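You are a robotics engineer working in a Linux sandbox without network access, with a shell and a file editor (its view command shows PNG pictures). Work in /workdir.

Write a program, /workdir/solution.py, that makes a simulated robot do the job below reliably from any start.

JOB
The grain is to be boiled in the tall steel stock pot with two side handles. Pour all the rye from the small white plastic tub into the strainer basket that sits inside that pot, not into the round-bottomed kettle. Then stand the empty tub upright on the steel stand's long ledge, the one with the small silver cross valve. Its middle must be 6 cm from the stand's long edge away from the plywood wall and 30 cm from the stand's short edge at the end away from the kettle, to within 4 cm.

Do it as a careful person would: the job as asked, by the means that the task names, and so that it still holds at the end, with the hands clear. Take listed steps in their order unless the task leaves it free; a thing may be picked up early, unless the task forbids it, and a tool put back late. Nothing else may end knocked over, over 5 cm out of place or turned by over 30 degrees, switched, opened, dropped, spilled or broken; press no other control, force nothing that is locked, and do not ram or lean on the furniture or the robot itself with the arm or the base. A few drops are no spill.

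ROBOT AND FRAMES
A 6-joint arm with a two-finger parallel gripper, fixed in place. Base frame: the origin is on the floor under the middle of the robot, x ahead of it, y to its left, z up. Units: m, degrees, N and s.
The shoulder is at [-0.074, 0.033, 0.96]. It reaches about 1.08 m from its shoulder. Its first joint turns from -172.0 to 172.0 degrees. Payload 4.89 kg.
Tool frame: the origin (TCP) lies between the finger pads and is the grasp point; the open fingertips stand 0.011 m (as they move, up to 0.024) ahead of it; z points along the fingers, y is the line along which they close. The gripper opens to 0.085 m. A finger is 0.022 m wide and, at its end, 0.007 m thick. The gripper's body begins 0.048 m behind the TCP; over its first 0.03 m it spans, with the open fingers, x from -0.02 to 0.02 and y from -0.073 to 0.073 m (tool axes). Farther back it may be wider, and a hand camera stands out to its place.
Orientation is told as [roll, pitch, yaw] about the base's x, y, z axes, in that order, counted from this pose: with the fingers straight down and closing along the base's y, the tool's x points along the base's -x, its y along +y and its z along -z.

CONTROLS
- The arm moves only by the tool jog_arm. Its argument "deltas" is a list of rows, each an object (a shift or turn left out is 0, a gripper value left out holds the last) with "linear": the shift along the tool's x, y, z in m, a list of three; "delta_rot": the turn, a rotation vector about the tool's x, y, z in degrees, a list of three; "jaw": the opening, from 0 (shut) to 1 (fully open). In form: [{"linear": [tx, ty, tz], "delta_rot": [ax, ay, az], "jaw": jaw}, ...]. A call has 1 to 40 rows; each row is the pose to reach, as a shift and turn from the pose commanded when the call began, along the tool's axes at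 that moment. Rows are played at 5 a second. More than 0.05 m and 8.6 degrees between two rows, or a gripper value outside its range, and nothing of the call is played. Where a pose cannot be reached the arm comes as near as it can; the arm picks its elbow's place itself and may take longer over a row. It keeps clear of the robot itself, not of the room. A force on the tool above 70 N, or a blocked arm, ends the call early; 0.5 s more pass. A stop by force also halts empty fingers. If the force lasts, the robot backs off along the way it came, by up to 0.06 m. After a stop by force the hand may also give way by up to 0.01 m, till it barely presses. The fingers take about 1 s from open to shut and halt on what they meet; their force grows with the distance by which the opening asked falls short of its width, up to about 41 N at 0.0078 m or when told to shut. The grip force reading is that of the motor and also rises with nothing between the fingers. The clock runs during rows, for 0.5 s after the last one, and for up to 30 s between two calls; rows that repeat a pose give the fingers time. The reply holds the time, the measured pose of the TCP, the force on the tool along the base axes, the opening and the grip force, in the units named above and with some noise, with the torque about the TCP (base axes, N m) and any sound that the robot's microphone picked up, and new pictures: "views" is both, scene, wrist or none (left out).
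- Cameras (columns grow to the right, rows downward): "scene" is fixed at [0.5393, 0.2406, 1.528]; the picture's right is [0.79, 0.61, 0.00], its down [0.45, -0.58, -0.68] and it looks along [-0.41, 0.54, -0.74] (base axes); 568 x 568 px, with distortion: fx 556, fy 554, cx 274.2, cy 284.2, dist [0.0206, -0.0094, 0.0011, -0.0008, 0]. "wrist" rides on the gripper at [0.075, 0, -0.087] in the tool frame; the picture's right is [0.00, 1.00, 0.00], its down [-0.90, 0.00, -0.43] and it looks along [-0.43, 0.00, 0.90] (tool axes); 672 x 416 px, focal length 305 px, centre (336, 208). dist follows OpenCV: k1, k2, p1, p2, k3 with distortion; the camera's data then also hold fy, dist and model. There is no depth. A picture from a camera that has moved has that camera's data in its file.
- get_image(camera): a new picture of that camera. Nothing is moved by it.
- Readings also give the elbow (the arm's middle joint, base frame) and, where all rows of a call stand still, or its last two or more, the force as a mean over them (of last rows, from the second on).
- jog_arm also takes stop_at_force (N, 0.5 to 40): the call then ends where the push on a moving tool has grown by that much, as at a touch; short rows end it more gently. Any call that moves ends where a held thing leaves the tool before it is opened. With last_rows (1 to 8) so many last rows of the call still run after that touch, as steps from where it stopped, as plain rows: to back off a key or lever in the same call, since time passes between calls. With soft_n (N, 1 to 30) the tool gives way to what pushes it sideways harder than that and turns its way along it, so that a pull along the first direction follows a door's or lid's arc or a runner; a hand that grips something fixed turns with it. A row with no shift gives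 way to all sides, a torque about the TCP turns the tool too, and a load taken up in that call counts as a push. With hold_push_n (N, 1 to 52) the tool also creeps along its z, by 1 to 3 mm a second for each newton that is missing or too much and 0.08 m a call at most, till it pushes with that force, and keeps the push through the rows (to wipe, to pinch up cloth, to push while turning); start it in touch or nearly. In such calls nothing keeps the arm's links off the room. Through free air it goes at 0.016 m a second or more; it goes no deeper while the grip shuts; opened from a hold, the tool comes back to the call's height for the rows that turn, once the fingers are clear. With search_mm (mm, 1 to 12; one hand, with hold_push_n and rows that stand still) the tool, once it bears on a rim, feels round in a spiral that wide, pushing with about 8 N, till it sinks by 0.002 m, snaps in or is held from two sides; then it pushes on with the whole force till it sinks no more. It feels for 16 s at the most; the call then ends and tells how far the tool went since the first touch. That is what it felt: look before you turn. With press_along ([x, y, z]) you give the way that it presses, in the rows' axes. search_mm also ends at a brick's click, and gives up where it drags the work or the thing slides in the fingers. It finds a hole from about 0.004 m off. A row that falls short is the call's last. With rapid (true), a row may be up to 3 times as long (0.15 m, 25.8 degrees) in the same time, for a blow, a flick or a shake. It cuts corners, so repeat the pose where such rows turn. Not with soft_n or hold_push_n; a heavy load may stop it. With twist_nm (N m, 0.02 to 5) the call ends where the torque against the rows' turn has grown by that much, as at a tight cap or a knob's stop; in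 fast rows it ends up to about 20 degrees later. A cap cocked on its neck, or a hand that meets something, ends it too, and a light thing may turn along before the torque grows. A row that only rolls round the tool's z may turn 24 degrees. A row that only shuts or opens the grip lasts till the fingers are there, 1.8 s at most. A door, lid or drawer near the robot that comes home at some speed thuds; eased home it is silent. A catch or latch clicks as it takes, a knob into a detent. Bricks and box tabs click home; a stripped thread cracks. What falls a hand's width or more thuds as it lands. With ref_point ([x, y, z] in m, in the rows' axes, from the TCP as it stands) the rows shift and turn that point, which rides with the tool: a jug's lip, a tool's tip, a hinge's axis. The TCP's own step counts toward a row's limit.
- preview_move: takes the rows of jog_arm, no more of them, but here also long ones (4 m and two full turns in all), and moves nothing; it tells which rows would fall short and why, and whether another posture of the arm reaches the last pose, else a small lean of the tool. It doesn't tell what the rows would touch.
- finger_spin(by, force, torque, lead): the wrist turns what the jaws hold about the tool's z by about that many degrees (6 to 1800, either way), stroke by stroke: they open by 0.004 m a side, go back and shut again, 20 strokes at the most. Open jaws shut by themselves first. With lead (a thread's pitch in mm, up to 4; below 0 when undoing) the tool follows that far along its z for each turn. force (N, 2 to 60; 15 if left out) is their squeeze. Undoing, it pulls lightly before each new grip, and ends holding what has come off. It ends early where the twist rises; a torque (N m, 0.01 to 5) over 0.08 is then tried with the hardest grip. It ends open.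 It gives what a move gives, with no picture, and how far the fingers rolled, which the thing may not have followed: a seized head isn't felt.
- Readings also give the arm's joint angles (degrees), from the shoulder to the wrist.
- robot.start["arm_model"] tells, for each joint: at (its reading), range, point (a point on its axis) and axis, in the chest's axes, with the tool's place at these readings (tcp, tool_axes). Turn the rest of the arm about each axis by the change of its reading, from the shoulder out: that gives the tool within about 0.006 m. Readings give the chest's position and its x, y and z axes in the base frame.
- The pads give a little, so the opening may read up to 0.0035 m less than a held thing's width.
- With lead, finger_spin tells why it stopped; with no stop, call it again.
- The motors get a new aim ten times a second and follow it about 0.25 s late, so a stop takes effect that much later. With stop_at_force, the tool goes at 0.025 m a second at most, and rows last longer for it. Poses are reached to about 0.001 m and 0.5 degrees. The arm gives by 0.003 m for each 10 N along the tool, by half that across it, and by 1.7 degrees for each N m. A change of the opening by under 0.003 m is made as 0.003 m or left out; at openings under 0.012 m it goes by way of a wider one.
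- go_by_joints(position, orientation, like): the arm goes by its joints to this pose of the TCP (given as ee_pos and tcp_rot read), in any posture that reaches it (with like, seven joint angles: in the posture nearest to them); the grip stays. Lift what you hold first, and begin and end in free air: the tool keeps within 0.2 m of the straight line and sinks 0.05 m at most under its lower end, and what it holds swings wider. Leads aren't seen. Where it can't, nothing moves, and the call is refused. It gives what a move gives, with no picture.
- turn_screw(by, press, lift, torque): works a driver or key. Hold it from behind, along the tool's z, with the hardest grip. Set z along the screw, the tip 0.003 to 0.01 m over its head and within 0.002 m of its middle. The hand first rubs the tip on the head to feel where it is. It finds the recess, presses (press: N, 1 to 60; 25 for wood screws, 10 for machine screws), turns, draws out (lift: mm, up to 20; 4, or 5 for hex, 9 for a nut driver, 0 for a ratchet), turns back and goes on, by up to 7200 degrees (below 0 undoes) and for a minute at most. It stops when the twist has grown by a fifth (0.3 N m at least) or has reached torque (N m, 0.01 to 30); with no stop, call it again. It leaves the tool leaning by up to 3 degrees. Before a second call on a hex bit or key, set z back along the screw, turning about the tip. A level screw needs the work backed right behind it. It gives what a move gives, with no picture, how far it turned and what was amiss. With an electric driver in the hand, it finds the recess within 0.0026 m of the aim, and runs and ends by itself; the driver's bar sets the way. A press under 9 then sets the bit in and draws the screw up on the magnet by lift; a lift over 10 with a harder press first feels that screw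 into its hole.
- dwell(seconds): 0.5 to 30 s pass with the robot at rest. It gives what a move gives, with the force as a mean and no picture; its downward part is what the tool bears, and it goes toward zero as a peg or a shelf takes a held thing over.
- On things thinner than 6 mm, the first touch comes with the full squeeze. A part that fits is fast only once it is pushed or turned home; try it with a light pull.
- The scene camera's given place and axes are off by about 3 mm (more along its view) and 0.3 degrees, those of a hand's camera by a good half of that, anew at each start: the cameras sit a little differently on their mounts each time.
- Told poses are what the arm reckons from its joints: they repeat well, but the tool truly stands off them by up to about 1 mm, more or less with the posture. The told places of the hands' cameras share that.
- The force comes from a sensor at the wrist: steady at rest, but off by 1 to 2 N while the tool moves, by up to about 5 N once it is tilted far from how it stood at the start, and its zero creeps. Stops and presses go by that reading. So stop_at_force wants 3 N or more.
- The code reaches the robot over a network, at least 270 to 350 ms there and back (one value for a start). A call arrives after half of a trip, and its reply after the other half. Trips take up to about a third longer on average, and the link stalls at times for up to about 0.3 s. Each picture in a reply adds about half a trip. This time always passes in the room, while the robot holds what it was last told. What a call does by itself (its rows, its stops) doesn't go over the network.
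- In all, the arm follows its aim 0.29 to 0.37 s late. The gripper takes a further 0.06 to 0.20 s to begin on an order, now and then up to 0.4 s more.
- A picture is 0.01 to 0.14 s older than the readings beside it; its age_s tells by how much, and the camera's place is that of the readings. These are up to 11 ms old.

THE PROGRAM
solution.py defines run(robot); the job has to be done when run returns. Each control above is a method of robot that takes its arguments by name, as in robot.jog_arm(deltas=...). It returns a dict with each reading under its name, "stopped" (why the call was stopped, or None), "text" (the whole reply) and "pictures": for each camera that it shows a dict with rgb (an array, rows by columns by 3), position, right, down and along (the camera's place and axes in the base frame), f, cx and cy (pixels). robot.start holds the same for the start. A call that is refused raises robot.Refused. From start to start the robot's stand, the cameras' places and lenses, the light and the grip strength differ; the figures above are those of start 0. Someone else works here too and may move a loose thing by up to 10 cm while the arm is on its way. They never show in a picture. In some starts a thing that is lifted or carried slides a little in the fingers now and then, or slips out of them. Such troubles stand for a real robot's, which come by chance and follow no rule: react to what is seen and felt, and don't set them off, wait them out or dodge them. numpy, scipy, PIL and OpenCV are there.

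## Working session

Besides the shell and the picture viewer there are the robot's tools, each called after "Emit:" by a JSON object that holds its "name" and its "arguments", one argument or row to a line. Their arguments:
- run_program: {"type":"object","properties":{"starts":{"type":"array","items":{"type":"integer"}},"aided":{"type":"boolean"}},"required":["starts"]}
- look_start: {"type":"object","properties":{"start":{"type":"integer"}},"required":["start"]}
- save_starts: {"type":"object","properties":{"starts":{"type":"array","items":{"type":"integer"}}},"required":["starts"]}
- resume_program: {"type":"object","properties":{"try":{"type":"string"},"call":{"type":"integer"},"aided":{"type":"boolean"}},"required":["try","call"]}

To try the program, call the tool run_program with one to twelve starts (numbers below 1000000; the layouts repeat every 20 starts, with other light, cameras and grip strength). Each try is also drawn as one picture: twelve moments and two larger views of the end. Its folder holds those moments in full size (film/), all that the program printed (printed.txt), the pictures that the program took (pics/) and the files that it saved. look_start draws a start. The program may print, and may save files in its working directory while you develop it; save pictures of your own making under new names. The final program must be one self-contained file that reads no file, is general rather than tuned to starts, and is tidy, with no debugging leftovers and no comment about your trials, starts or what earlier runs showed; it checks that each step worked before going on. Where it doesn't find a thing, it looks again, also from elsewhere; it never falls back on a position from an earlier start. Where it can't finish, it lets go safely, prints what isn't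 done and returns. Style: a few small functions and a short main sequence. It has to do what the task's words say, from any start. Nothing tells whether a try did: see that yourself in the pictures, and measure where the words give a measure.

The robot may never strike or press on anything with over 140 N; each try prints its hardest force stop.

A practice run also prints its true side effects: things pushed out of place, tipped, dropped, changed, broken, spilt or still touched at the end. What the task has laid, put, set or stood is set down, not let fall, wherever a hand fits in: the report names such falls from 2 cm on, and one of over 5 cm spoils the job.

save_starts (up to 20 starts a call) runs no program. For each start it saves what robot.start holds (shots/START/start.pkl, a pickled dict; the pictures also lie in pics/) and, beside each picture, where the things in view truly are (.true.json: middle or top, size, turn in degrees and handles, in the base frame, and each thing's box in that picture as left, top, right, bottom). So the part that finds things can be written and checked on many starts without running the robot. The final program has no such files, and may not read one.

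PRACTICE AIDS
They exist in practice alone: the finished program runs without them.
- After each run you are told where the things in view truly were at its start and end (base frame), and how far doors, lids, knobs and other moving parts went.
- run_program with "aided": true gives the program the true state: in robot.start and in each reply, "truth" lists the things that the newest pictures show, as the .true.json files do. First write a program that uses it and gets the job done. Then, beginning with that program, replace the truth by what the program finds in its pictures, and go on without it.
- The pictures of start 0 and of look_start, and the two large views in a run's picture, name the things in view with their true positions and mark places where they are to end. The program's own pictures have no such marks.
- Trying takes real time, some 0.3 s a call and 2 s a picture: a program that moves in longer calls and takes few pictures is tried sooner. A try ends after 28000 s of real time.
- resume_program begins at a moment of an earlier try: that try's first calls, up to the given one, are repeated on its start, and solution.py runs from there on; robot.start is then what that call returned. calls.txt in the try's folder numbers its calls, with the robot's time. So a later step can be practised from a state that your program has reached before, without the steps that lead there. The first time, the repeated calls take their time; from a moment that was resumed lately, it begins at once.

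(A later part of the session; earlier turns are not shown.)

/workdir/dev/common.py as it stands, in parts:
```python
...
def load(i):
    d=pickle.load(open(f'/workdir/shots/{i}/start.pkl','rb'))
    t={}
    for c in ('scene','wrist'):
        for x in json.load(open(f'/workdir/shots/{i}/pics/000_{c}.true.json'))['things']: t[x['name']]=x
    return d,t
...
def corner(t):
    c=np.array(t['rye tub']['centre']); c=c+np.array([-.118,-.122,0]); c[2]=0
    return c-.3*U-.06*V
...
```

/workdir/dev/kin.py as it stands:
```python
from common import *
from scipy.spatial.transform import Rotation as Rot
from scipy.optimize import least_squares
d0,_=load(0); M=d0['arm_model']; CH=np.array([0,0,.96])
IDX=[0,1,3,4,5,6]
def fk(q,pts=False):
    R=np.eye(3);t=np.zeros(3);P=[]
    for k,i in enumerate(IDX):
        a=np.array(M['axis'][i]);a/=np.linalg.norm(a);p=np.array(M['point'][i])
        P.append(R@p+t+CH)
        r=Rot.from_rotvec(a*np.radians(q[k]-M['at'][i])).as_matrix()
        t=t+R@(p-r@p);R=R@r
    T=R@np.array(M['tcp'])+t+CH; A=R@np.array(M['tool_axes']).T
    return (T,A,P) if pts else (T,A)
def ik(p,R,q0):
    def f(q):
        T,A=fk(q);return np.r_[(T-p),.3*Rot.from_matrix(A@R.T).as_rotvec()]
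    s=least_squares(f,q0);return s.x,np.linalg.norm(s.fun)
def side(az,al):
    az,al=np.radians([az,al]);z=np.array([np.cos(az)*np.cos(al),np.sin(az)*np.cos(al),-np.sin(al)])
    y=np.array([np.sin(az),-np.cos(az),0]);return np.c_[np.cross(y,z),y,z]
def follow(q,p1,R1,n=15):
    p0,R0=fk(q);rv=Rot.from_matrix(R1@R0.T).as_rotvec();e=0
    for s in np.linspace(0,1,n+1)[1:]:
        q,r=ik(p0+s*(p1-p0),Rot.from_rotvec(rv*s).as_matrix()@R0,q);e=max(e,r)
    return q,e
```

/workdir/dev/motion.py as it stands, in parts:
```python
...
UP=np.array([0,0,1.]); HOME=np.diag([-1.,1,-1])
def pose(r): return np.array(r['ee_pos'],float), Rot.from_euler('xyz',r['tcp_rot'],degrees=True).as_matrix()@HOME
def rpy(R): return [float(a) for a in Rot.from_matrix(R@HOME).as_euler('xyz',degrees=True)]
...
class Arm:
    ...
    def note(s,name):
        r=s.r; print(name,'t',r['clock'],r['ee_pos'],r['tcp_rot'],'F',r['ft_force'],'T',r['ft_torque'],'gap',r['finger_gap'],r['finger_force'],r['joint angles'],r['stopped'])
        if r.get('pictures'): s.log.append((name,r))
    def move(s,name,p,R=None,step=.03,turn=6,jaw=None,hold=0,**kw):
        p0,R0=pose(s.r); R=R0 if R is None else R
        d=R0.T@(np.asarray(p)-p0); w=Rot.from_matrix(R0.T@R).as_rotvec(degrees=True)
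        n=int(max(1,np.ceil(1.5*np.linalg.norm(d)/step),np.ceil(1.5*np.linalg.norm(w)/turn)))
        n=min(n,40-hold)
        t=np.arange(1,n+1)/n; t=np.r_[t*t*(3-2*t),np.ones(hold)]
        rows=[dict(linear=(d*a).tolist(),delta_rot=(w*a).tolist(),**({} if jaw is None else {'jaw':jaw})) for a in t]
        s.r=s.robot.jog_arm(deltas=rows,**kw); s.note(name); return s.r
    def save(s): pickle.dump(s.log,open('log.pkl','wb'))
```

View /workdir/runs/004_start0/film.png

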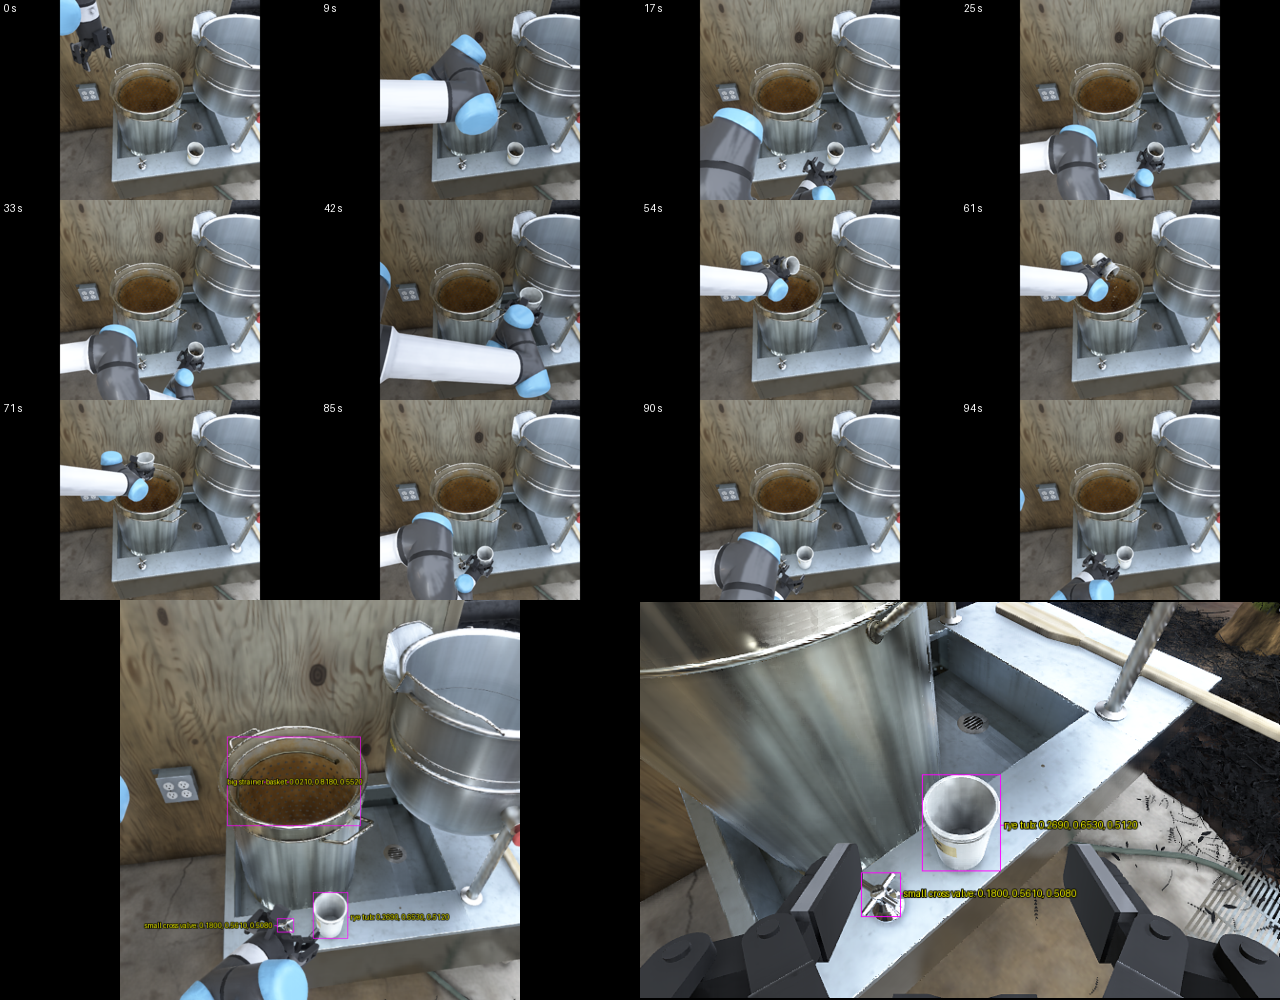

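```bash
cd /workdir/dev; cat > sheet.py <<'E'
import sys
from common import *
def sheet(ims,cols=3,scale=1,out='/tmp/a.png',names=None):
    ims=[cv2.resize(i,None,fx=scale,fy=scale,interpolation=cv2.INTER_AREA if scale<1 else cv2.INTER_CUBIC) for i in ims]
    h=max(i.shape[0] for i in ims);w=max(i.shape[1] for i in ims)
    W=np.zeros((h*((len(ims)+cols-1)//cols),w*cols,3),np.uint8)
    for j,i in enumerate(ims):
        i=i.copy()
        if names: cv2.putText(i,str(names[j]),(4,16),0,.55,(255,255,0),2)
        W[(j//cols)*h:(j//cols)*h+i.shape[0],(j%cols)*w:(j%cols)*w+i.shape[1]]=i
    Image.fromarray(W).save(out)
E
python3 -c "
from sheet import *
L=dict(pickle.load(open('../runs/004_start0/log.pkl','rb')))
N=['look1','look2','look3','look4','look5','pre','in','lift','over','pour110','pour140','back']
sheet([L[n]['pictures']['wrist']['rgb'] for n in N],names=N,scale=.9)
print(L['over'].keys(), L['over']['truth'])
"
```

```text
dict_keys(['stopped', 'text', 'clock', 'ee_pos', 'tcp_rot', 'ft_force', 'mean force', 'ft_torque', 'finger_gap', 'finger_force', 'joint angles', 'elbow', "joints allow a turn about the tool's z of", 'chest position', 'chest axes', 'truth', 'pictures']) [{'name': 'rye tub', 'centre': [0.021, 0.819, 0.924], 'size': [0.084, 0.082, 0.12], 'yaw': -45.0, 'tilt': 0, 'foot_top_z': [0.864, 0.985]}, {'name': 'big strainer basket', 'centre': [0.021, 0.818, 0.552], 'size': [0.358, 0.353, 0.445], 'yaw': -45.0, 'tilt': 0, 'foot_top_z': [0.33, 0.775]}, {'name': 'kettle stand ledge', 'top': [0.387, 0.773, 0.452], 'size': [0.12, 0.4], 'yaw': -45.0}, {'name': 'basket bail', 'centre': [-0.08, 0.836, 0.733], 'handles': [[-0.139, 0.846, 0.733]], 'moves': 'turns', 'axis': [0.17, 0.98, 0.0], 'pivot': [0.021, 0.818, 0.733], 'now': -0.0, 'shut_open': [0.0, 180.0]}, {'name':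 'big stock pot', 'centre': [0.021, 0.818, 0.564], 'size': [0.527, 0.396, 0.478], 'yaw': -12.0, 'tilt': 0, 'foot_top_z': [0.325, 0.803], 'handles': [[-0.23, 0.871, 0.776], [0.271, 0.765, 0.776]]}]
```

View /tmp/a.png

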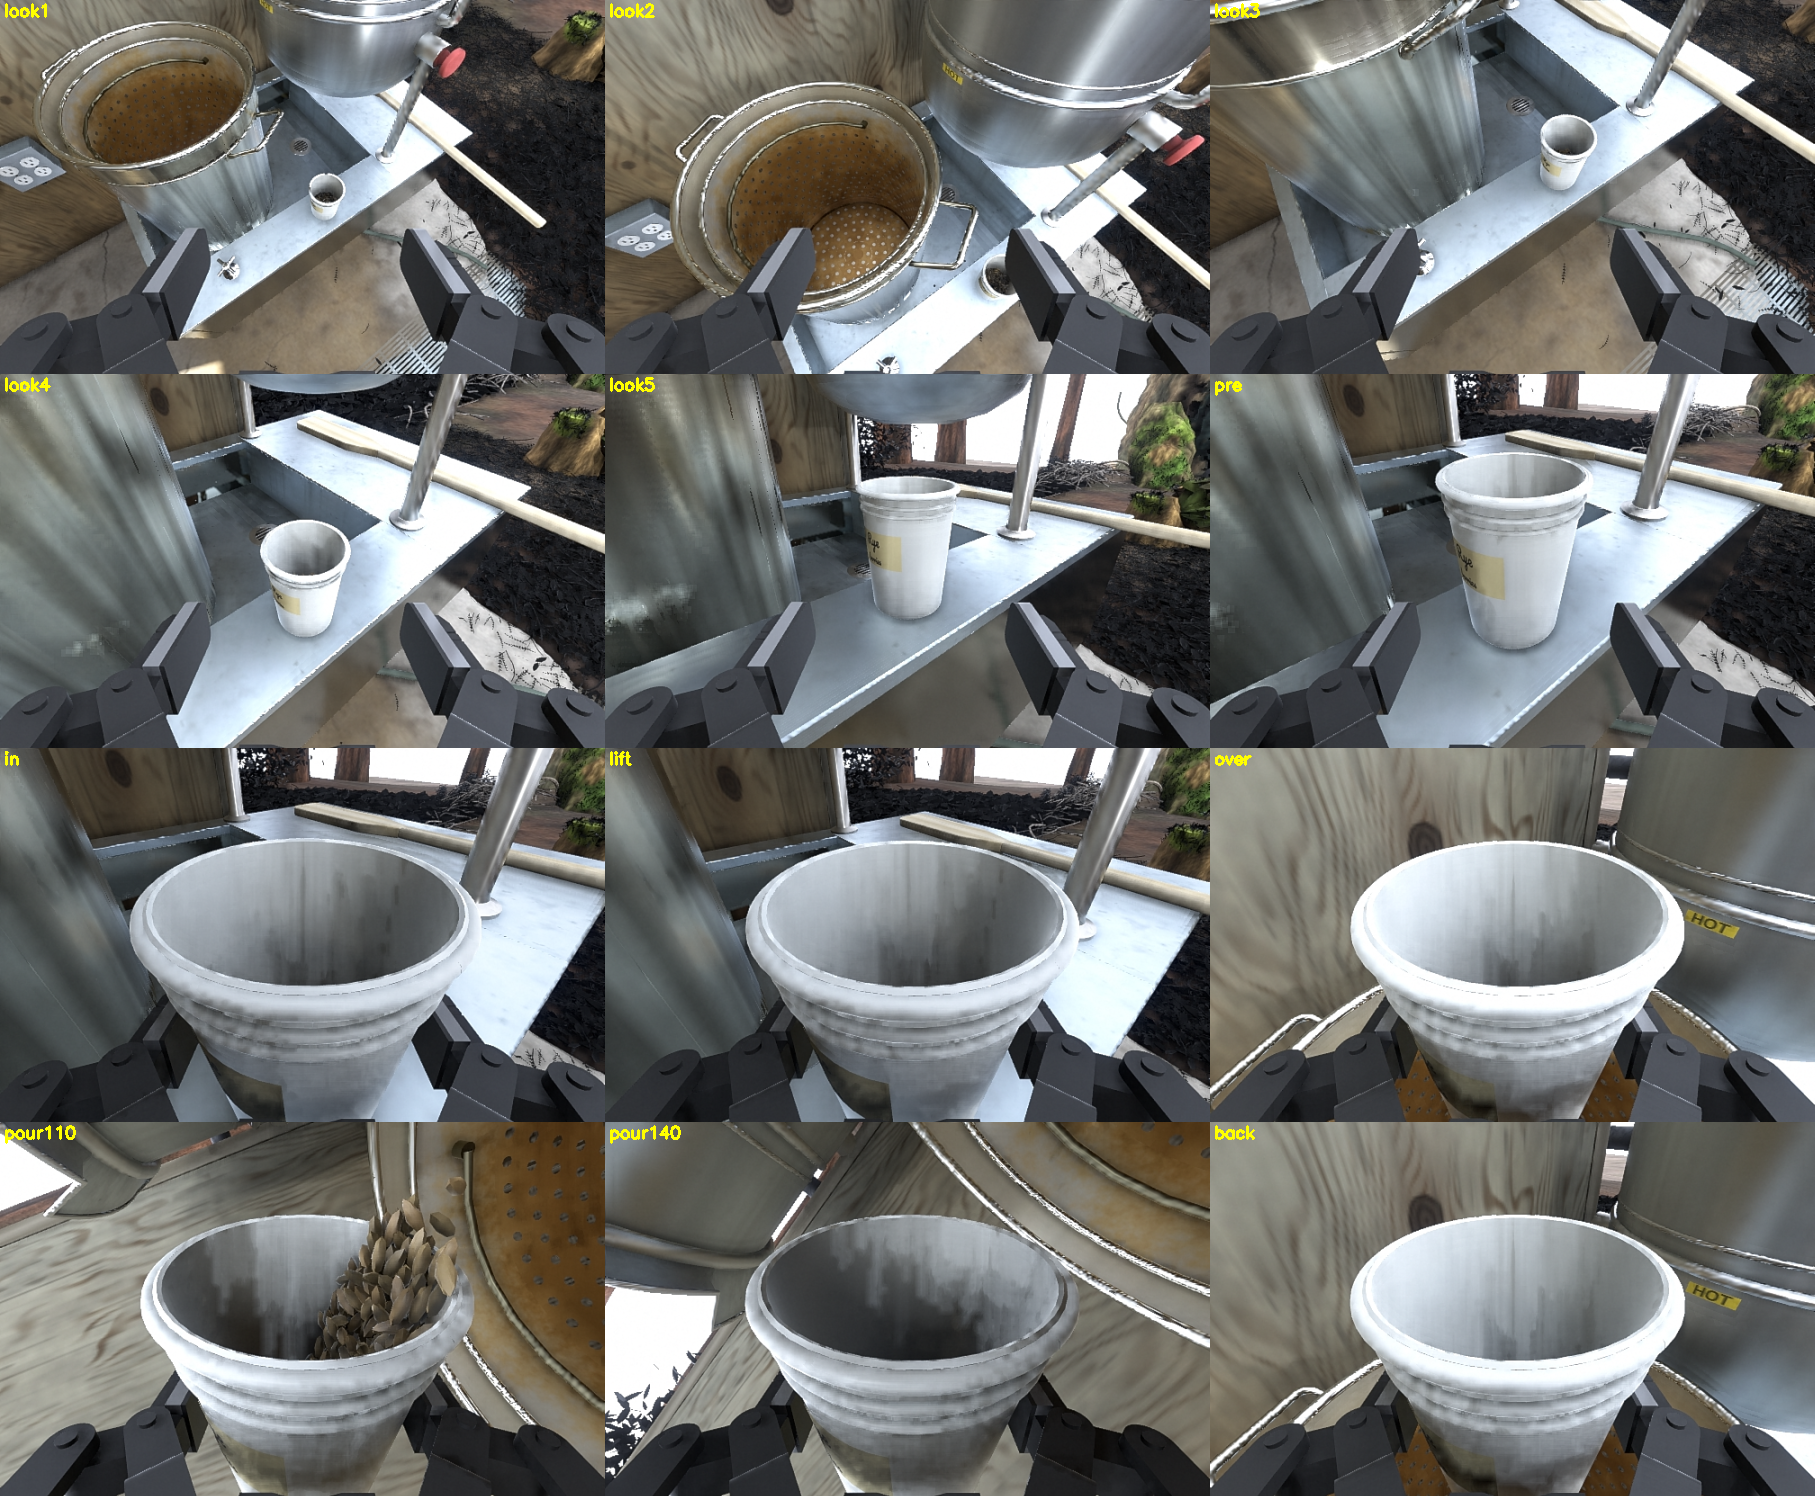

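```bash
cd /workdir/dev; cat > t2.py <<'E'
from kin import *
np.set_printoptions(precision=2)
for st in (0,1):
    d,t=load(st); tub=np.array(t['rye tub']['centre']); pot=np.array(t['big strainer basket']['centre']); o=corner(t)
    q=np.array([20,22,89,-55,-36,-73.])
    def go(name,p,R):
        global q
        q,e=follow(q,np.array(p,float),R); P=fk(q,True)[2]
        print('  %-8s'%name,q.round(0),'%.4f'%e,' wrist uvz',*[np.array([(x-o)@U,(x-o)@V,x[2]]) for x in P[3:5]])
    go('lookA',o+.2*U-.15*V+1.0*Z,side(95,32))
    go('lookA',o+.15*U-.15*V+1.0*Z,side(90,32))
    go('lookB',o+.05*U-.1*V+.8*Z,side(95,40))
    go('lookB',o+.05*U-.1*V+.75*Z,side(100,45))
    for du in (-.1,0,.1):
        R=side(95,15);g=tub+du*U
        go('lookC',g-.15*side(95,0)[:,2]+.14*Z,side(95,20)); go('pre',g-.09*R[:,2],R); go('grasp',g,R)
    for az in (95,105,110,115):
        R=side(az,15);g=o+.3*U+.06*V+.517*Z
        go('out%d'%az,g-.1*V+.1*Z,R);go('goal',g,R);go('back',g-.09*R[:,2],R)
E
python3 t2.py
```

```text
  lookA    [ 16.  16. 106. -40. -34. -70.] 0.0000  wrist uvz [ 0.09 -0.46  1.16] [ 0.15 -0.35  1.16]
  lookA    [ 12.   8. 117. -37. -34. -68.] 0.0000  wrist uvz [ 0.02 -0.45  1.16] [ 0.08 -0.35  1.16]
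  lookB    [ 13.  25. 138.  -8. -41. -77.] 0.0000  wrist uvz [-0.05 -0.4   0.97] [ 0.01 -0.29  0.97]
  lookB    [ 17.  33. 134.  -6. -45. -80.] 0.0000  wrist uvz [-0.02 -0.4   0.93] [ 0.04 -0.29  0.93]
  lookC    [ 31.  58. 104.  32. -32. -36.] 0.0000  wrist uvz [ 0.16 -0.37  0.81] [ 0.19 -0.24  0.81]
  pre      [ 37.  75.  91.  50. -35. -22.] 0.0000  wrist uvz [ 0.19 -0.31  0.69] [ 0.21 -0.19  0.69]
  grasp    [ 45.  80.  77.  45. -43. -17.] 0.0000  wrist uvz [ 0.26 -0.24  0.67] [ 0.26 -0.12  0.67]
  lookC    [ 33.  63.  86.  22. -34. -32.] 0.0000  wrist uvz [ 0.26 -0.36  0.81] [ 0.29 -0.24  0.81]
  pre      [ 39.  80.  72.  36. -36. -21.] 0.0000  wrist uvz [ 0.29 -0.31  0.69] [ 0.31 -0.19  0.69]
  grasp    [ 45.  88.  54.  29. -42. -17.] 0.0000  wrist uvz [ 0.36 -0.24  0.67] [ 0.36 -0.12  0.67]
  lookC    [ 35.  72.  63.   9. -36. -30.] 0.0000  wrist uvz [ 0.36 -0.36  0.82] [ 0.38 -0.24  0.82]
  pre      [ 39.  90.  45.  19. -37. -21.] 0.0000  wrist uvz [ 0.39 -0.31  0.69] [ 0.41 -0.19  0.69]
  grasp    [ 45. 111.   0.  -1. -43. -17.] 0.0027  wrist uvz [ 0.45 -0.24  0.67] [ 0.45 -0.12  0.67]
  out95    [ 32.  64. 100.  44. -31. -27.] 0.0000  wrist uvz [ 0.17 -0.35  0.77] [ 0.2  -0.23  0.77]
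  goal     [ 45.  77.  91.  55. -42. -17.] 0.0000  wrist uvz [ 0.19 -0.25  0.67] [ 0.19 -0.12  0.67]
  back     [ 35.  73. 103.  58. -33. -24.] 0.0000  wrist uvz [ 0.12 -0.32  0.69] [ 0.14 -0.19  0.69]
  out105   [ 30.  69.  89.  23. -21. -43.] 0.0000  wrist uvz [ 0.22 -0.38  0.75] [ 0.25 -0.26  0.75]
  goal     [ 42.  79.  83.  42. -31. -27.] 0.0000  wrist uvz [ 0.23 -0.27  0.67] [ 0.23 -0.14  0.67]
  back     [ 32.  76.  91.  35. -23. -40.] 0.0000  wrist uvz [ 0.18 -0.36  0.68] [ 0.21 -0.23  0.68]
  out110   [ 30.  73.  82.   7. -18. -56.] 0.0000  wrist uvz [ 0.25 -0.4   0.73] [ 0.28 -0.27  0.73]
  goal     [ 41.  81.  78.  32. -26. -34.] 0.0000  wrist uvz [ 0.25 -0.28  0.66] [ 0.26 -0.16  0.66]
  back     [ 31.  80.  83.  19. -19. -53.] 0.0000  wrist uvz [ 0.21 -0.37  0.66] [ 0.24 -0.25  0.66]
  out115   [ 30.  78.  73. -13. -16. -73.] 0.0000  wrist uvz [ 0.28 -0.41  0.71] [ 0.31 -0.29  0.71]
  goal     [ 41.  84.  71.  20. -21. -43.] 0.0000  wrist uvz [ 0.28 -0.29  0.65] [ 0.29 -0.17  0.65]
  back     [ 31.  85.  73.  -2. -16. -69.] 0.0000  wrist uvz [ 0.25 -0.39  0.64] [ 0.28 -0.26  0.64]
  lookA    [  3.  23. 103. -57. -32. -93.] 0.0000  wrist uvz [ 0.06 -0.47  1.12] [ 0.14 -0.37  1.12]
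  lookA    [ -2.  15. 114. -55. -32. -95.] 0.0000  wrist uvz [-0.02 -0.45  1.12] [ 0.07 -0.37  1.12]
  lookB    [  -7.   33.  135.  -26.  -42. -109.] 0.0000  wrist uvz [-0.11 -0.4   0.93] [-0.01 -0.32  0.93]
  lookB    [  -3.   40.  131.  -22.  -46. -108.] 0.0000  wrist uvz [-0.08 -0.4   0.9 ] [ 0.02 -0.31  0.9 ]
  lookC    [ 18.  62.  98.  12. -24. -57.] 0.0000  wrist uvz [ 0.15 -0.38  0.79] [ 0.2  -0.27  0.79]
  pre      [ 25.  77.  88.  37. -25. -36.] 0.0000  wrist uvz [ 0.18 -0.32  0.68] [ 0.22 -0.2   0.68]
  grasp    [ 34.  81.  78.  40. -33. -25.] 0.0000  wrist uvz [ 0.24 -0.25  0.66] [ 0.27 -0.13  0.66]
  lookC    [ 23.  66.  81.   8. -27. -47.] 0.0000  wrist uvz [ 0.25 -0.37  0.8 ] [ 0.3  -0.26  0.8 ]
  pre      [ 28.  81.  69.  27. -28. -31.] 0.0000  wrist uvz [ 0.28 -0.32  0.68] [ 0.32 -0.2   0.68]
  grasp    [ 36.  88.  56.  26. -34. -23.] 0.0000  wrist uvz [ 0.35 -0.25  0.66] [ 0.37 -0.12  0.66]
  lookC    [ 26.  74.  59.  -2. -29. -41.] 0.0000  wrist uvz [ 0.35 -0.37  0.81] [ 0.39 -0.25  0.81]
  pre      [ 31.  91.  42.  12. -30. -28.] 0.0000  wrist uvz [ 0.38 -0.32  0.68] [ 0.41 -0.2   0.68]
  grasp    [ 37. 108.   6.  -2. -35. -22.] 0.0000  wrist uvz [ 0.45 -0.25  0.66] [ 0.46 -0.12  0.66]
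  out95    [ 20.  68.  94.  26. -21. -44.] 0.0000  wrist uvz [ 0.16 -0.36  0.75] [ 0.22 -0.25  0.75]
  goal     [ 32.  78.  92.  49. -31. -27.] 0.0000  wrist uvz [ 0.17 -0.25  0.67] [ 0.2  -0.13  0.67]
  back     [ 21.  76.  99.  40. -22. -42.] 0.0000  wrist uvz [ 0.11 -0.33  0.67] [ 0.16 -0.21  0.67]
  out105   [ 19.  76.  79. -10. -16. -75.] 0.0000  wrist uvz [ 0.21 -0.4   0.71] [ 0.27 -0.28  0.71]
  goal     [ 30.  82.  80.  26. -21. -43.] 0.0000  wrist uvz [ 0.22 -0.28  0.65] [ 0.25 -0.16  0.65]
  back     [ 19.  83.  81.   1. -16. -73.] 0.0000  wrist uvz [ 0.17 -0.37  0.63] [ 0.23 -0.26  0.63]
  out110   [ 19.  82.  71. -31. -15. -94.] 0.0000  wrist uvz [ 0.24 -0.41  0.67] [ 0.29 -0.3   0.67]
  goal     [ 30.  85.  72.  10. -18. -56.] 0.0000  wrist uvz [ 0.25 -0.3   0.63] [ 0.28 -0.17  0.63]
  back     [ 19.  89.  71. -22. -15. -92.] 0.0000  wrist uvz [ 0.2  -0.39  0.6 ] [ 0.25 -0.27  0.6 ]
  out115   [  19.   86.   65.  -50.  -16. -112.] 0.0000  wrist uvz [ 0.25 -0.41  0.64] [ 0.3  -0.3   0.64]
  goal     [ 30.  91.  62. -11. -16. -73.] 0.0000  wrist uvz [ 0.28 -0.31  0.61] [ 0.31 -0.19  0.61]
  back     [  20.   94.   62.  -43.  -16. -110.] 0.0000  wrist uvz [ 0.22 -0.4   0.57] [ 0.28 -0.28  0.57]
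```

```bash
cd /workdir; python3 - <<'E'
s=open('dev/motion.py').read()
s=s.replace("""r=s.r; print(name,'t',r['clock'],r['ee_pos'],r['tcp_rot'],'F',r['ft_force'],'T',r['ft_torque'],'gap',r['finger_gap'],r['finger_force'],r['joint angles'],r['stopped'])""",
"""r=s.r; p,R=pose(r); t={t['name']:t for t in r.get('truth',[])}.get('rye tub')
        print('%-8s'%name,r['clock'],'F',r['ft_force'],'gap',r['finger_gap'],r['finger_force'],(r['stopped'] or '')[:70],r.get('sound',''),*(['tub',t['centre'],'rel',(R.T@(t['centre']-p)).round(3),t['tilt']] if t and r.get('pictures') else []))""")
open('dev/motion.py','w').write(s)
E
cat dev/motion.py > solution.py; cat >> solution.py <<'E'
U=np.array([1,1,0])/2**.5;V=np.array([-1,1,0])/2**.5
def run(robot):
    a=Arm(robot); a.note('start')
    try: job(robot,a)
    finally: a.save()
def job(robot,a):
    T={t['name']:t for t in robot.start['truth']}
    tub=np.array(T['rye tub']['centre']); pot=np.array(T['big strainer basket']['centre'])
    def seen():
        T.update({t['name']:t for t in a.r['truth']}); return np.array(T['rye tub']['centre'])
    o=tub+[-.118,-.122,0]-.3*U-.06*V; o[2]=0
    p=o+.2*U-.12*V+1.0*UP
    a.r=robot.go_by_joints(position=p.tolist(),orientation=rpy(side(92,30)),like=[20,20,0,100,-40,-35,-70]); a.note('flip')
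    a.move('lookA',p,side(92,30),views='both')
    a.move('lookB',o+.06*U-.08*V+.8*UP,side(95,42),views='both')
    tub=seen()
    a.move('lookC',tub-.15*side(95,0)[:,2]+.14*UP,side(95,22),views='both')
    for k in range(3):
        tub=seen(); az=95 if (tub-o)@U<.51 else 78
        R=side(az,15); g=tub+.002*UP-.001*side(az,0)[:,2]
        a.move('pre',g-.09*R[:,2],R,views='both')
        if np.linalg.norm(seen()-tub)<.003: break
    a.move('in',g,R,step=.02,views='wrist')
    a.move('held',g,R,jaw=.069/.085,hold=4,views='wrist')
    a.move('lift',g+.02*UP,R,step=.01,hold=3,views='wrist')
    a.move('lift1',g+.10*UP,R,views='wrist')
    v=(g-o)@V
    a.move('out',g+.16*UP-(v+.02)*V,R,views='wrist')
    q=g-(v+.02)*V; q[2]=.92
    a.move('high',q,side(95,15),views='both'); seen(); pot=np.array(T['big strainer basket']['centre'])
    q=np.array([pot[0],pot[1],.92])
    a.move('over',q,side(95,15),views='both')
    for r in (85,120,160):
        a.move('pour%d'%r,q,side(95,15,r),turn=5,hold=4,views='wrist')
    R=side(103,15)
    a.move('back',q,R,turn=8.5,hold=3,views='both')
    goal=o+.305*U+.06*V+g[2]*UP
    a.move('above',goal+(q[2]-g[2])*UP-.09*V,R,views='wrist')
    a.move('mid',goal+.13*UP-.07*V,R,views='wrist')
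    a.move('low',goal+.03*UP,R,hold=3,views='wrist')
    a.move('down',goal-.02*UP,R,step=.005,stop_at_force=4,views='wrist')
    p,_=pose(a.r)
    a.move('open',p,R,jaw=1,hold=3)
    a.move('away',p-.1*R[:,2],R,views='wrist')
    a.move('up',p-.12*side(95,0)[:,2]+.22*UP,side(95,40),views='both')
E
```

```text
(no output)
```

Emit:
{"name": "run_program", "arguments": {
  "starts": [1,2,3,4,5,6,7,8,9,10,11,12],
  "aided": true
}}

```text
start 1: the program ran to its end; ended at 86 s after 23 calls; force stops 0; side effects: none; picture: runs/005_start1/film.png
truly, at the start (base frame, m): rye tub middle [0.457, 0.702, 0.512], turned -45.0 degrees; big strainer basket middle [0.091, 0.747, 0.552], turned -45.0 degrees
truly, at the end (base frame, m): rye tub middle [0.342, 0.586, 0.512], turned -36.0 degrees; big strainer basket middle [0.091, 0.747, 0.552], turned -45.0 degrees; kettle stand ledge top [0.457, 0.702, 0.452], turned -45.0 degrees; small cross valve middle [0.251, 0.49, 0.508], turned to 0.0 degrees (shut 0.0, open 180.0); big stock pot middle [0.091, 0.747, 0.564], turned -12.0 degrees
truly, parts that move: small cross valve turns from 0 (shut) to 180 (open) degrees: 0 at the start, 0 to 0 on the way, 0 at the end; red steam valve turns from 0 (shut) to 180 (open) degrees: 0 at the start, 0 to 0 on the way, 0 at the end; tilting steam kettle turns from 0 (shut) to 95 (open) degrees: 0 at the start, 0 to 0 on the way, 0 at the end; basket bail turns from 0 (shut) to 180 (open) degrees: -0 at the start, -0 to -0 on the way, -0 at the end
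   0.0 F [0.0, 0.0, 0.0] gap 0.0853 0.0   tub [0.457, 0.702, 0.512] rel [-0.289  0.281  0.601] 0
flip     3.8 F [2.7, -2.1, -0.1] gap 0.0853 0.0  
lookA    5.0 F [2.8, -2.2, -0.1] gap 0.0853 0.1   tub [0.457, 0.702, 0.512] rel [-0.261  0.073  0.521] 0
lookB    8.9 F [2.5, -1.3, -0.1] gap 0.0853 0.1   tub [0.457, 0.702, 0.512] rel [0.035 0.22  0.47 ] 0
lookC    13.8 F [3.3, -2.3, -0.3] gap 0.0853 0.0   tub [0.457, 0.702, 0.512] rel [-0.073  0.002  0.191] 0
pre      16.6 F [3.4, -2.2, 0.2] gap 0.0853 0.1   tub [0.457, 0.702, 0.512] rel [-0.003  0.     0.09 ] 0
in       19.4 F [3.3, -2.5, -0.1] gap 0.0853 0.0   tub [0.457, 0.702, 0.512] rel [-0.001  0.     0.002] 0
held     22.2 F [3.2, -2.4, -0.2] gap 0.0764 16.3   tub [0.458, 0.703, 0.512] rel [-0.002  0.     0.002] 0
lift     24.7 F [3.2, -2.3, -2.1] gap 0.0764 16.2   tub [0.457, 0.703, 0.532] rel [-0.001  0.     0.003] 0
lift1    26.9 F [3.2, -2.0, -1.7] gap 0.0764 16.1   tub [0.456, 0.703, 0.611] rel [-0.002 -0.     0.002] 0
out      29.3 F [3.4, -2.3, -1.5] gap 0.0764 16.2   tub [0.515, 0.645, 0.673] rel [-0.001  0.001  0.003] 0
high     33.1 F [3.1, -2.3, -1.7] gap 0.0764 16.2   tub [0.515, 0.645, 0.917] rel [-0.002  0.     0.003] 0
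over     38.8 F [3.9, -2.3, -1.3] gap 0.0764 16.9   tub [0.091, 0.749, 0.918] rel [-0.002  0.     0.002] 0
pour85   46.2 F [3.4, -2.3, -1.3] gap 0.0764 16.3   tub [0.089, 0.75, 0.919] rel [-0.002  0.     0.003] 82
pour120  50.4 F [3.3, -2.0, -0.7] gap 0.0764 15.3   tub [0.09, 0.749, 0.92] rel [-0.001  0.     0.002] 113
pour160  55.0 F [3.2, -2.0, -0.6] gap 0.0764 15.4   tub [0.09, 0.749, 0.92] rel [-0.001  0.     0.003] 144
back     62.6 F [3.1, -1.7, -0.7] gap 0.0764 15.0   tub [0.091, 0.75, 0.918] rel [-0.001  0.     0.003] 0
above    67.9 F [2.9, -1.9, -0.7] gap 0.0764 15.4   tub [0.405, 0.522, 0.918] rel [-0.002  0.     0.003] 0
mid      71.9 F [3.1, -1.8, -0.4] gap 0.0764 15.9   tub [0.393, 0.535, 0.642] rel [-0.002  0.     0.002] 0
low      75.0 F [2.9, -2.0, -0.1] gap 0.0764 16.1   tub [0.342, 0.587, 0.541] rel [-0.002 -0.     0.003] 1
down     78.3 F [3.1, -1.8, -0.7] gap 0.0764 15.0 stopped in row 11: the force on the tool changed by as much as was ask  tub [0.342, 0.586, 0.513] rel [-0.    -0.     0.002] 0
open     80.3 F [3.0, -1.8, 0.1] gap 0.0853 0.1  
away     82.3 F [3.2, -1.7, -0.1] gap 0.0853 0.1   tub [0.342, 0.586, 0.512] rel [-0.002 -0.     0.103] 0
up       85.5 F [2.6, -1.6, -0.5] gap 0.0853 0.1   tub [0.342, 0.586, 0.512] rel [-0.091 -0.001  0.236] 0

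start 2: the program ran to its end; ended at 85 s after 23 calls; force stops 0; side effects: none; picture: runs/005_start2/film.png
truly, at the start (base frame, m): rye tub middle [0.422, 0.738, 0.512], turned -45.0 degrees; big strainer basket middle [0.056, 0.783, 0.552], turned -45.0 degrees
truly, at the end (base frame, m): rye tub middle [0.307, 0.622, 0.512], turned -26.0 degrees; big strainer basket middle [0.056, 0.783, 0.552], turned -45.0 degrees; kettle stand ledge top [0.422, 0.738, 0.452], turned -45.0 degrees; small cross valve middle [0.216, 0.525, 0.508], turned to 0.0 degrees (shut 0.0, open 180.0); big stock pot middle [0.056, 0.783, 0.564], turned -12.0 degrees
truly, parts that move: small cross valve turns from 0 (shut) to 180 (open) degrees: 0 at the start, 0 to 0 on the way, 0 at the end; red steam valve turns from 0 (shut) to 180 (open) degrees: 0 at the start, 0 to 0 on the way, 0 at the end; tilting steam kettle turns from 0 (shut) to 95 (open) degrees: 0 at the start, 0 to 0 on the way, 0 at the end; basket bail turns from 0 (shut) to 180 (open) degrees: -0 at the start, -0 to -0 on the way, -0 at the end
start    0.0 F [0.0, 0.0, 0.0] gap 0.0853 0.1   tub [0.422, 0.738, 0.512] rel [-0.322  0.269  0.632] 0
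flip     3.6 F [0.5, 0.8, -3.6] gap 0.0853 0.1  
lookA    4.8 F [-0.1, 1.0, -3.6] gap 0.0853 0.1   tub [0.422, 0.738, 0.512] rel [-0.264  0.073  0.519] 0
lookB    8.7 F [1.0, 1.0, -2.8] gap 0.0853 0.0   tub [0.422, 0.738, 0.512] rel [0.035 0.222 0.47 ] 0
lookC    13.5 F [-0.2, 0.9, -4.3] gap 0.0853 0.1   tub [0.422, 0.738, 0.512] rel [-0.073 -0.     0.192] 0
pre      16.1 F [0.6, 1.1, -4.6] gap 0.0853 0.1   tub [0.422, 0.738, 0.512] rel [-0.003  0.     0.091] 0
in       18.8 F [1.1, 1.0, -5.4] gap 0.0853 0.1   tub [0.422, 0.738, 0.512] rel [-0.002 -0.001  0.001] 0
held     21.5 F [1.0, 1.9, -4.5] gap 0.076 23.4   tub [0.422, 0.738, 0.512] rel [-0.002  0.     0.002] 0
lift     23.8 F [0.9, 0.8, -6.1] gap 0.076 22.9   tub [0.422, 0.738, 0.531] rel [-0.003 -0.     0.002] 1
lift1    25.8 F [1.2, 0.9, -7.2] gap 0.076 23.3   tub [0.423, 0.739, 0.611] rel [-0.002  0.001  0.002] 1
out      28.1 F [0.7, 1.6, -6.1] gap 0.076 23.4   tub [0.48, 0.679, 0.673] rel [-0.002  0.001  0.001] 0
high     31.8 F [1.3, 0.8, -6.2] gap 0.076 23.8   tub [0.479, 0.681, 0.917] rel [-0.002  0.     0.002] 0
over     37.4 F [1.1, 0.8, -6.6] gap 0.0752 17.7   tub [0.056, 0.785, 0.92] rel [-0.     0.     0.001] 1
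pour85   44.6 F [0.7, 0.7, -6.2] gap 0.0752 17.7   tub [0.056, 0.785, 0.92] rel [-0.    -0.     0.002] 83
pour120  49.3 F [0.5, 1.3, -5.3] gap 0.0747 17.0   tub [0.055, 0.785, 0.92] rel [-0.    -0.     0.002] 114
pour160  53.8 F [0.6, 0.5, -5.3] gap 0.0747 17.0   tub [0.056, 0.785, 0.919] rel [0.    0.    0.002] 145
back     61.2 F [0.7, 1.0, -4.8] gap 0.0732 14.0   tub [0.056, 0.786, 0.932] rel [0.012 0.    0.   ] 1
above    66.5 F [-0.1, 0.8, -4.4] gap 0.0732 13.5   tub [0.37, 0.559, 0.931] rel [ 0.013 -0.     0.   ] 1
mid      70.4 F [0.1, 0.4, -5.0] gap 0.0732 13.6   tub [0.356, 0.573, 0.657] rel [ 0.013 -0.    -0.   ] 1
low      73.5 F [0.7, 0.9, -5.6] gap 0.0727 11.7   tub [0.307, 0.623, 0.562] rel [ 0.019 -0.    -0.001] 1
down     77.5 F [0.0, 1.3, -4.5] gap 0.0727 12.7   tub [0.307, 0.623, 0.513] rel [ 0.018  0.    -0.002] 1
open     79.4 F [0.2, 1.3, -4.4] gap 0.0848 0.1  
away     81.3 F [0.6, 0.5, -4.4] gap 0.0848 0.0   tub [0.307, 0.622, 0.512] rel [0.017 0.    0.098] 0
up       84.4 F [-0.1, 0.8, -3.1] gap 0.0848 0.1   tub [0.307, 0.622, 0.512] rel [-0.077 -0.     0.224] 0

start 3: the program ran to its end; ended at 87 s after 23 calls; force stops 0; side effects: none; picture: runs/005_start3/film.png
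truly, at the start (base frame, m): rye tub middle [0.386, 0.773, 0.512], turned -45.0 degrees; big strainer basket middle [0.02, 0.818, 0.552], turned -45.0 degrees
truly, at the end (base frame, m): rye tub middle [0.27, 0.656, 0.512], turned -37.0 degrees; big strainer basket middle [0.02, 0.818, 0.552], turned -45.0 degrees; kettle stand ledge top [0.386, 0.773, 0.452], turned -45.0 degrees; small cross valve middle [0.18, 0.561, 0.508], turned to 0.0 degrees (shut 0.0, open 180.0); big stock pot middle [0.02, 0.818, 0.564], turned -12.0 degrees
truly, parts that move: small cross valve turns from 0 (shut) to 180 (open) degrees: 0 at the start, 0 to 0 on the way, 0 at the end; red steam valve turns from 0 (shut) to 180 (open) degrees: 0 at the start, 0 to 0 on the way, 0 at the end; tilting steam kettle turns from 0 (shut) to 95 (open) degrees: 0 at the start, 0 to 0 on the way, 0 at the end; basket bail turns from 0 (shut) to 180 (open) degrees: -0 at the start, -0 to -0 on the way, -0 at the end
.0, 0.0, 0.0] gap 0.0852 0.1   tub [0.386, 0.773, 0.512] rel [0.098 0.448 0.556] 0
flip     3.6 F [-1.6, -0.6, -1.5] gap 0.0852 0.0  
lookA    4.9 F [-1.3, -0.4, -1.7] gap 0.0852 0.2   tub [0.386, 0.773, 0.512] rel [-0.264  0.073  0.519] 0
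lookB    9.0 F [-1.0, -0.6, -1.2] gap 0.0852 0.1   tub [0.386, 0.773, 0.512] rel [0.036 0.219 0.471] 0
lookC    14.2 F [-2.0, -0.2, -2.5] gap 0.0852 0.1   tub [0.386, 0.773, 0.512] rel [-0.073  0.001  0.191] 0
pre      17.0 F [-2.1, -0.6, -1.6] gap 0.0852 0.1   tub [0.386, 0.773, 0.512] rel [-0.002 -0.001  0.091] 0
in       20.0 F [-1.5, -0.8, -2.3] gap 0.0852 0.1   tub [0.386, 0.773, 0.512] rel [-0.002  0.     0.001] 0
held     22.2 F [-2.0, -1.3, 1.2] gap 0.0757 32.0   tub [0.386, 0.774, 0.512] rel [-0.002 -0.     0.003] 0
lift     24.6 F [-1.7, -0.1, -4.2] gap 0.0757 32.3   tub [0.385, 0.775, 0.53] rel [-0.002 -0.001  0.003] 1
lift1    26.9 F [-1.9, -0.5, -4.1] gap 0.0757 32.3   tub [0.385, 0.774, 0.611] rel [-0.003 -0.001  0.003] 0
out      29.3 F [-2.5, 0.0, -3.9] gap 0.0757 32.1   tub [0.443, 0.717, 0.671] rel [-0.002 -0.001  0.003] 0
high     33.2 F [-2.0, -0.3, -4.3] gap 0.0757 31.5   tub [0.444, 0.716, 0.917] rel [-0.002 -0.     0.003] 0
over     39.0 F [-1.4, -0.8, -3.5] gap 0.0757 31.9   tub [0.019, 0.82, 0.919] rel [-0.002 -0.001  0.003] 1
pour85   46.5 F [-1.7, -0.4, -3.6] gap 0.0757 32.4   tub [0.017, 0.82, 0.919] rel [-0.003 -0.     0.002] 82
pour120  50.7 F [-2.0, 0.2, -2.8] gap 0.0757 30.7   tub [0.017, 0.82, 0.921] rel [-0.003  0.     0.002] 114
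pour160  55.1 F [-1.8, -0.3, -2.5] gap 0.0757 30.5   tub [0.018, 0.821, 0.921] rel [-0.002  0.001  0.003] 144
back     62.7 F [-1.9, -0.1, -3.2] gap 0.0757 31.7   tub [0.019, 0.82, 0.917] rel [-0.002 -0.     0.003] 0
above    68.1 F [-3.0, 0.2, -2.9] gap 0.0757 32.1   tub [0.335, 0.594, 0.916] rel [-0.002 -0.     0.003] 0
mid      72.1 F [-2.5, -0.5, -2.9] gap 0.0757 31.2   tub [0.319, 0.608, 0.641] rel [-0.002 -0.     0.003] 0
low      75.3 F [-2.4, -0.5, -2.6] gap 0.0757 31.3   tub [0.27, 0.656, 0.542] rel [-0.002 -0.001  0.003] 0
down     78.7 F [-1.3, 0.0, -0.4] gap 0.0757 30.6 stopped in row 11: the force on the tool changed by as much as was ask  tub [0.27, 0.657, 0.512] rel [-0.002 -0.001  0.003] 0
open     80.7 F [-1.9, 0.0, -1.8] gap 0.0852 0.1  
away     82.8 F [-2.2, 0.3, -3.1] gap 0.0852 0.1   tub [0.27, 0.656, 0.512] rel [-0.003 -0.001  0.102] 0
up       86.0 F [-1.2, 0.2, -2.1] gap 0.0852 0.0   tub [0.27, 0.656, 0.512] rel [-0.093 -0.001  0.235] 0

start 4: the program ran to its end; ended at 85 s after 23 calls; force stops 0; side effects: none; picture: runs/005_start4/film.png
truly, at the start (base frame, m): rye tub middle [0.457, 0.702, 0.512], turned -45.0 degrees; big strainer basket middle [0.091, 0.747, 0.552], turned -45.0 degrees
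truly, at the end (base frame, m): rye tub middle [0.341, 0.585, 0.512], turned -36.0 degrees; big strainer basket middle [0.091, 0.747, 0.552], turned -45.0 degrees; kettle stand ledge top [0.457, 0.702, 0.452], turned -45.0 degrees; small cross valve middle [0.251, 0.49, 0.508], turned to 0.0 degrees (shut 0.0, open 180.0); big stock pot middle [0.091, 0.747, 0.564], turned -12.0 degrees
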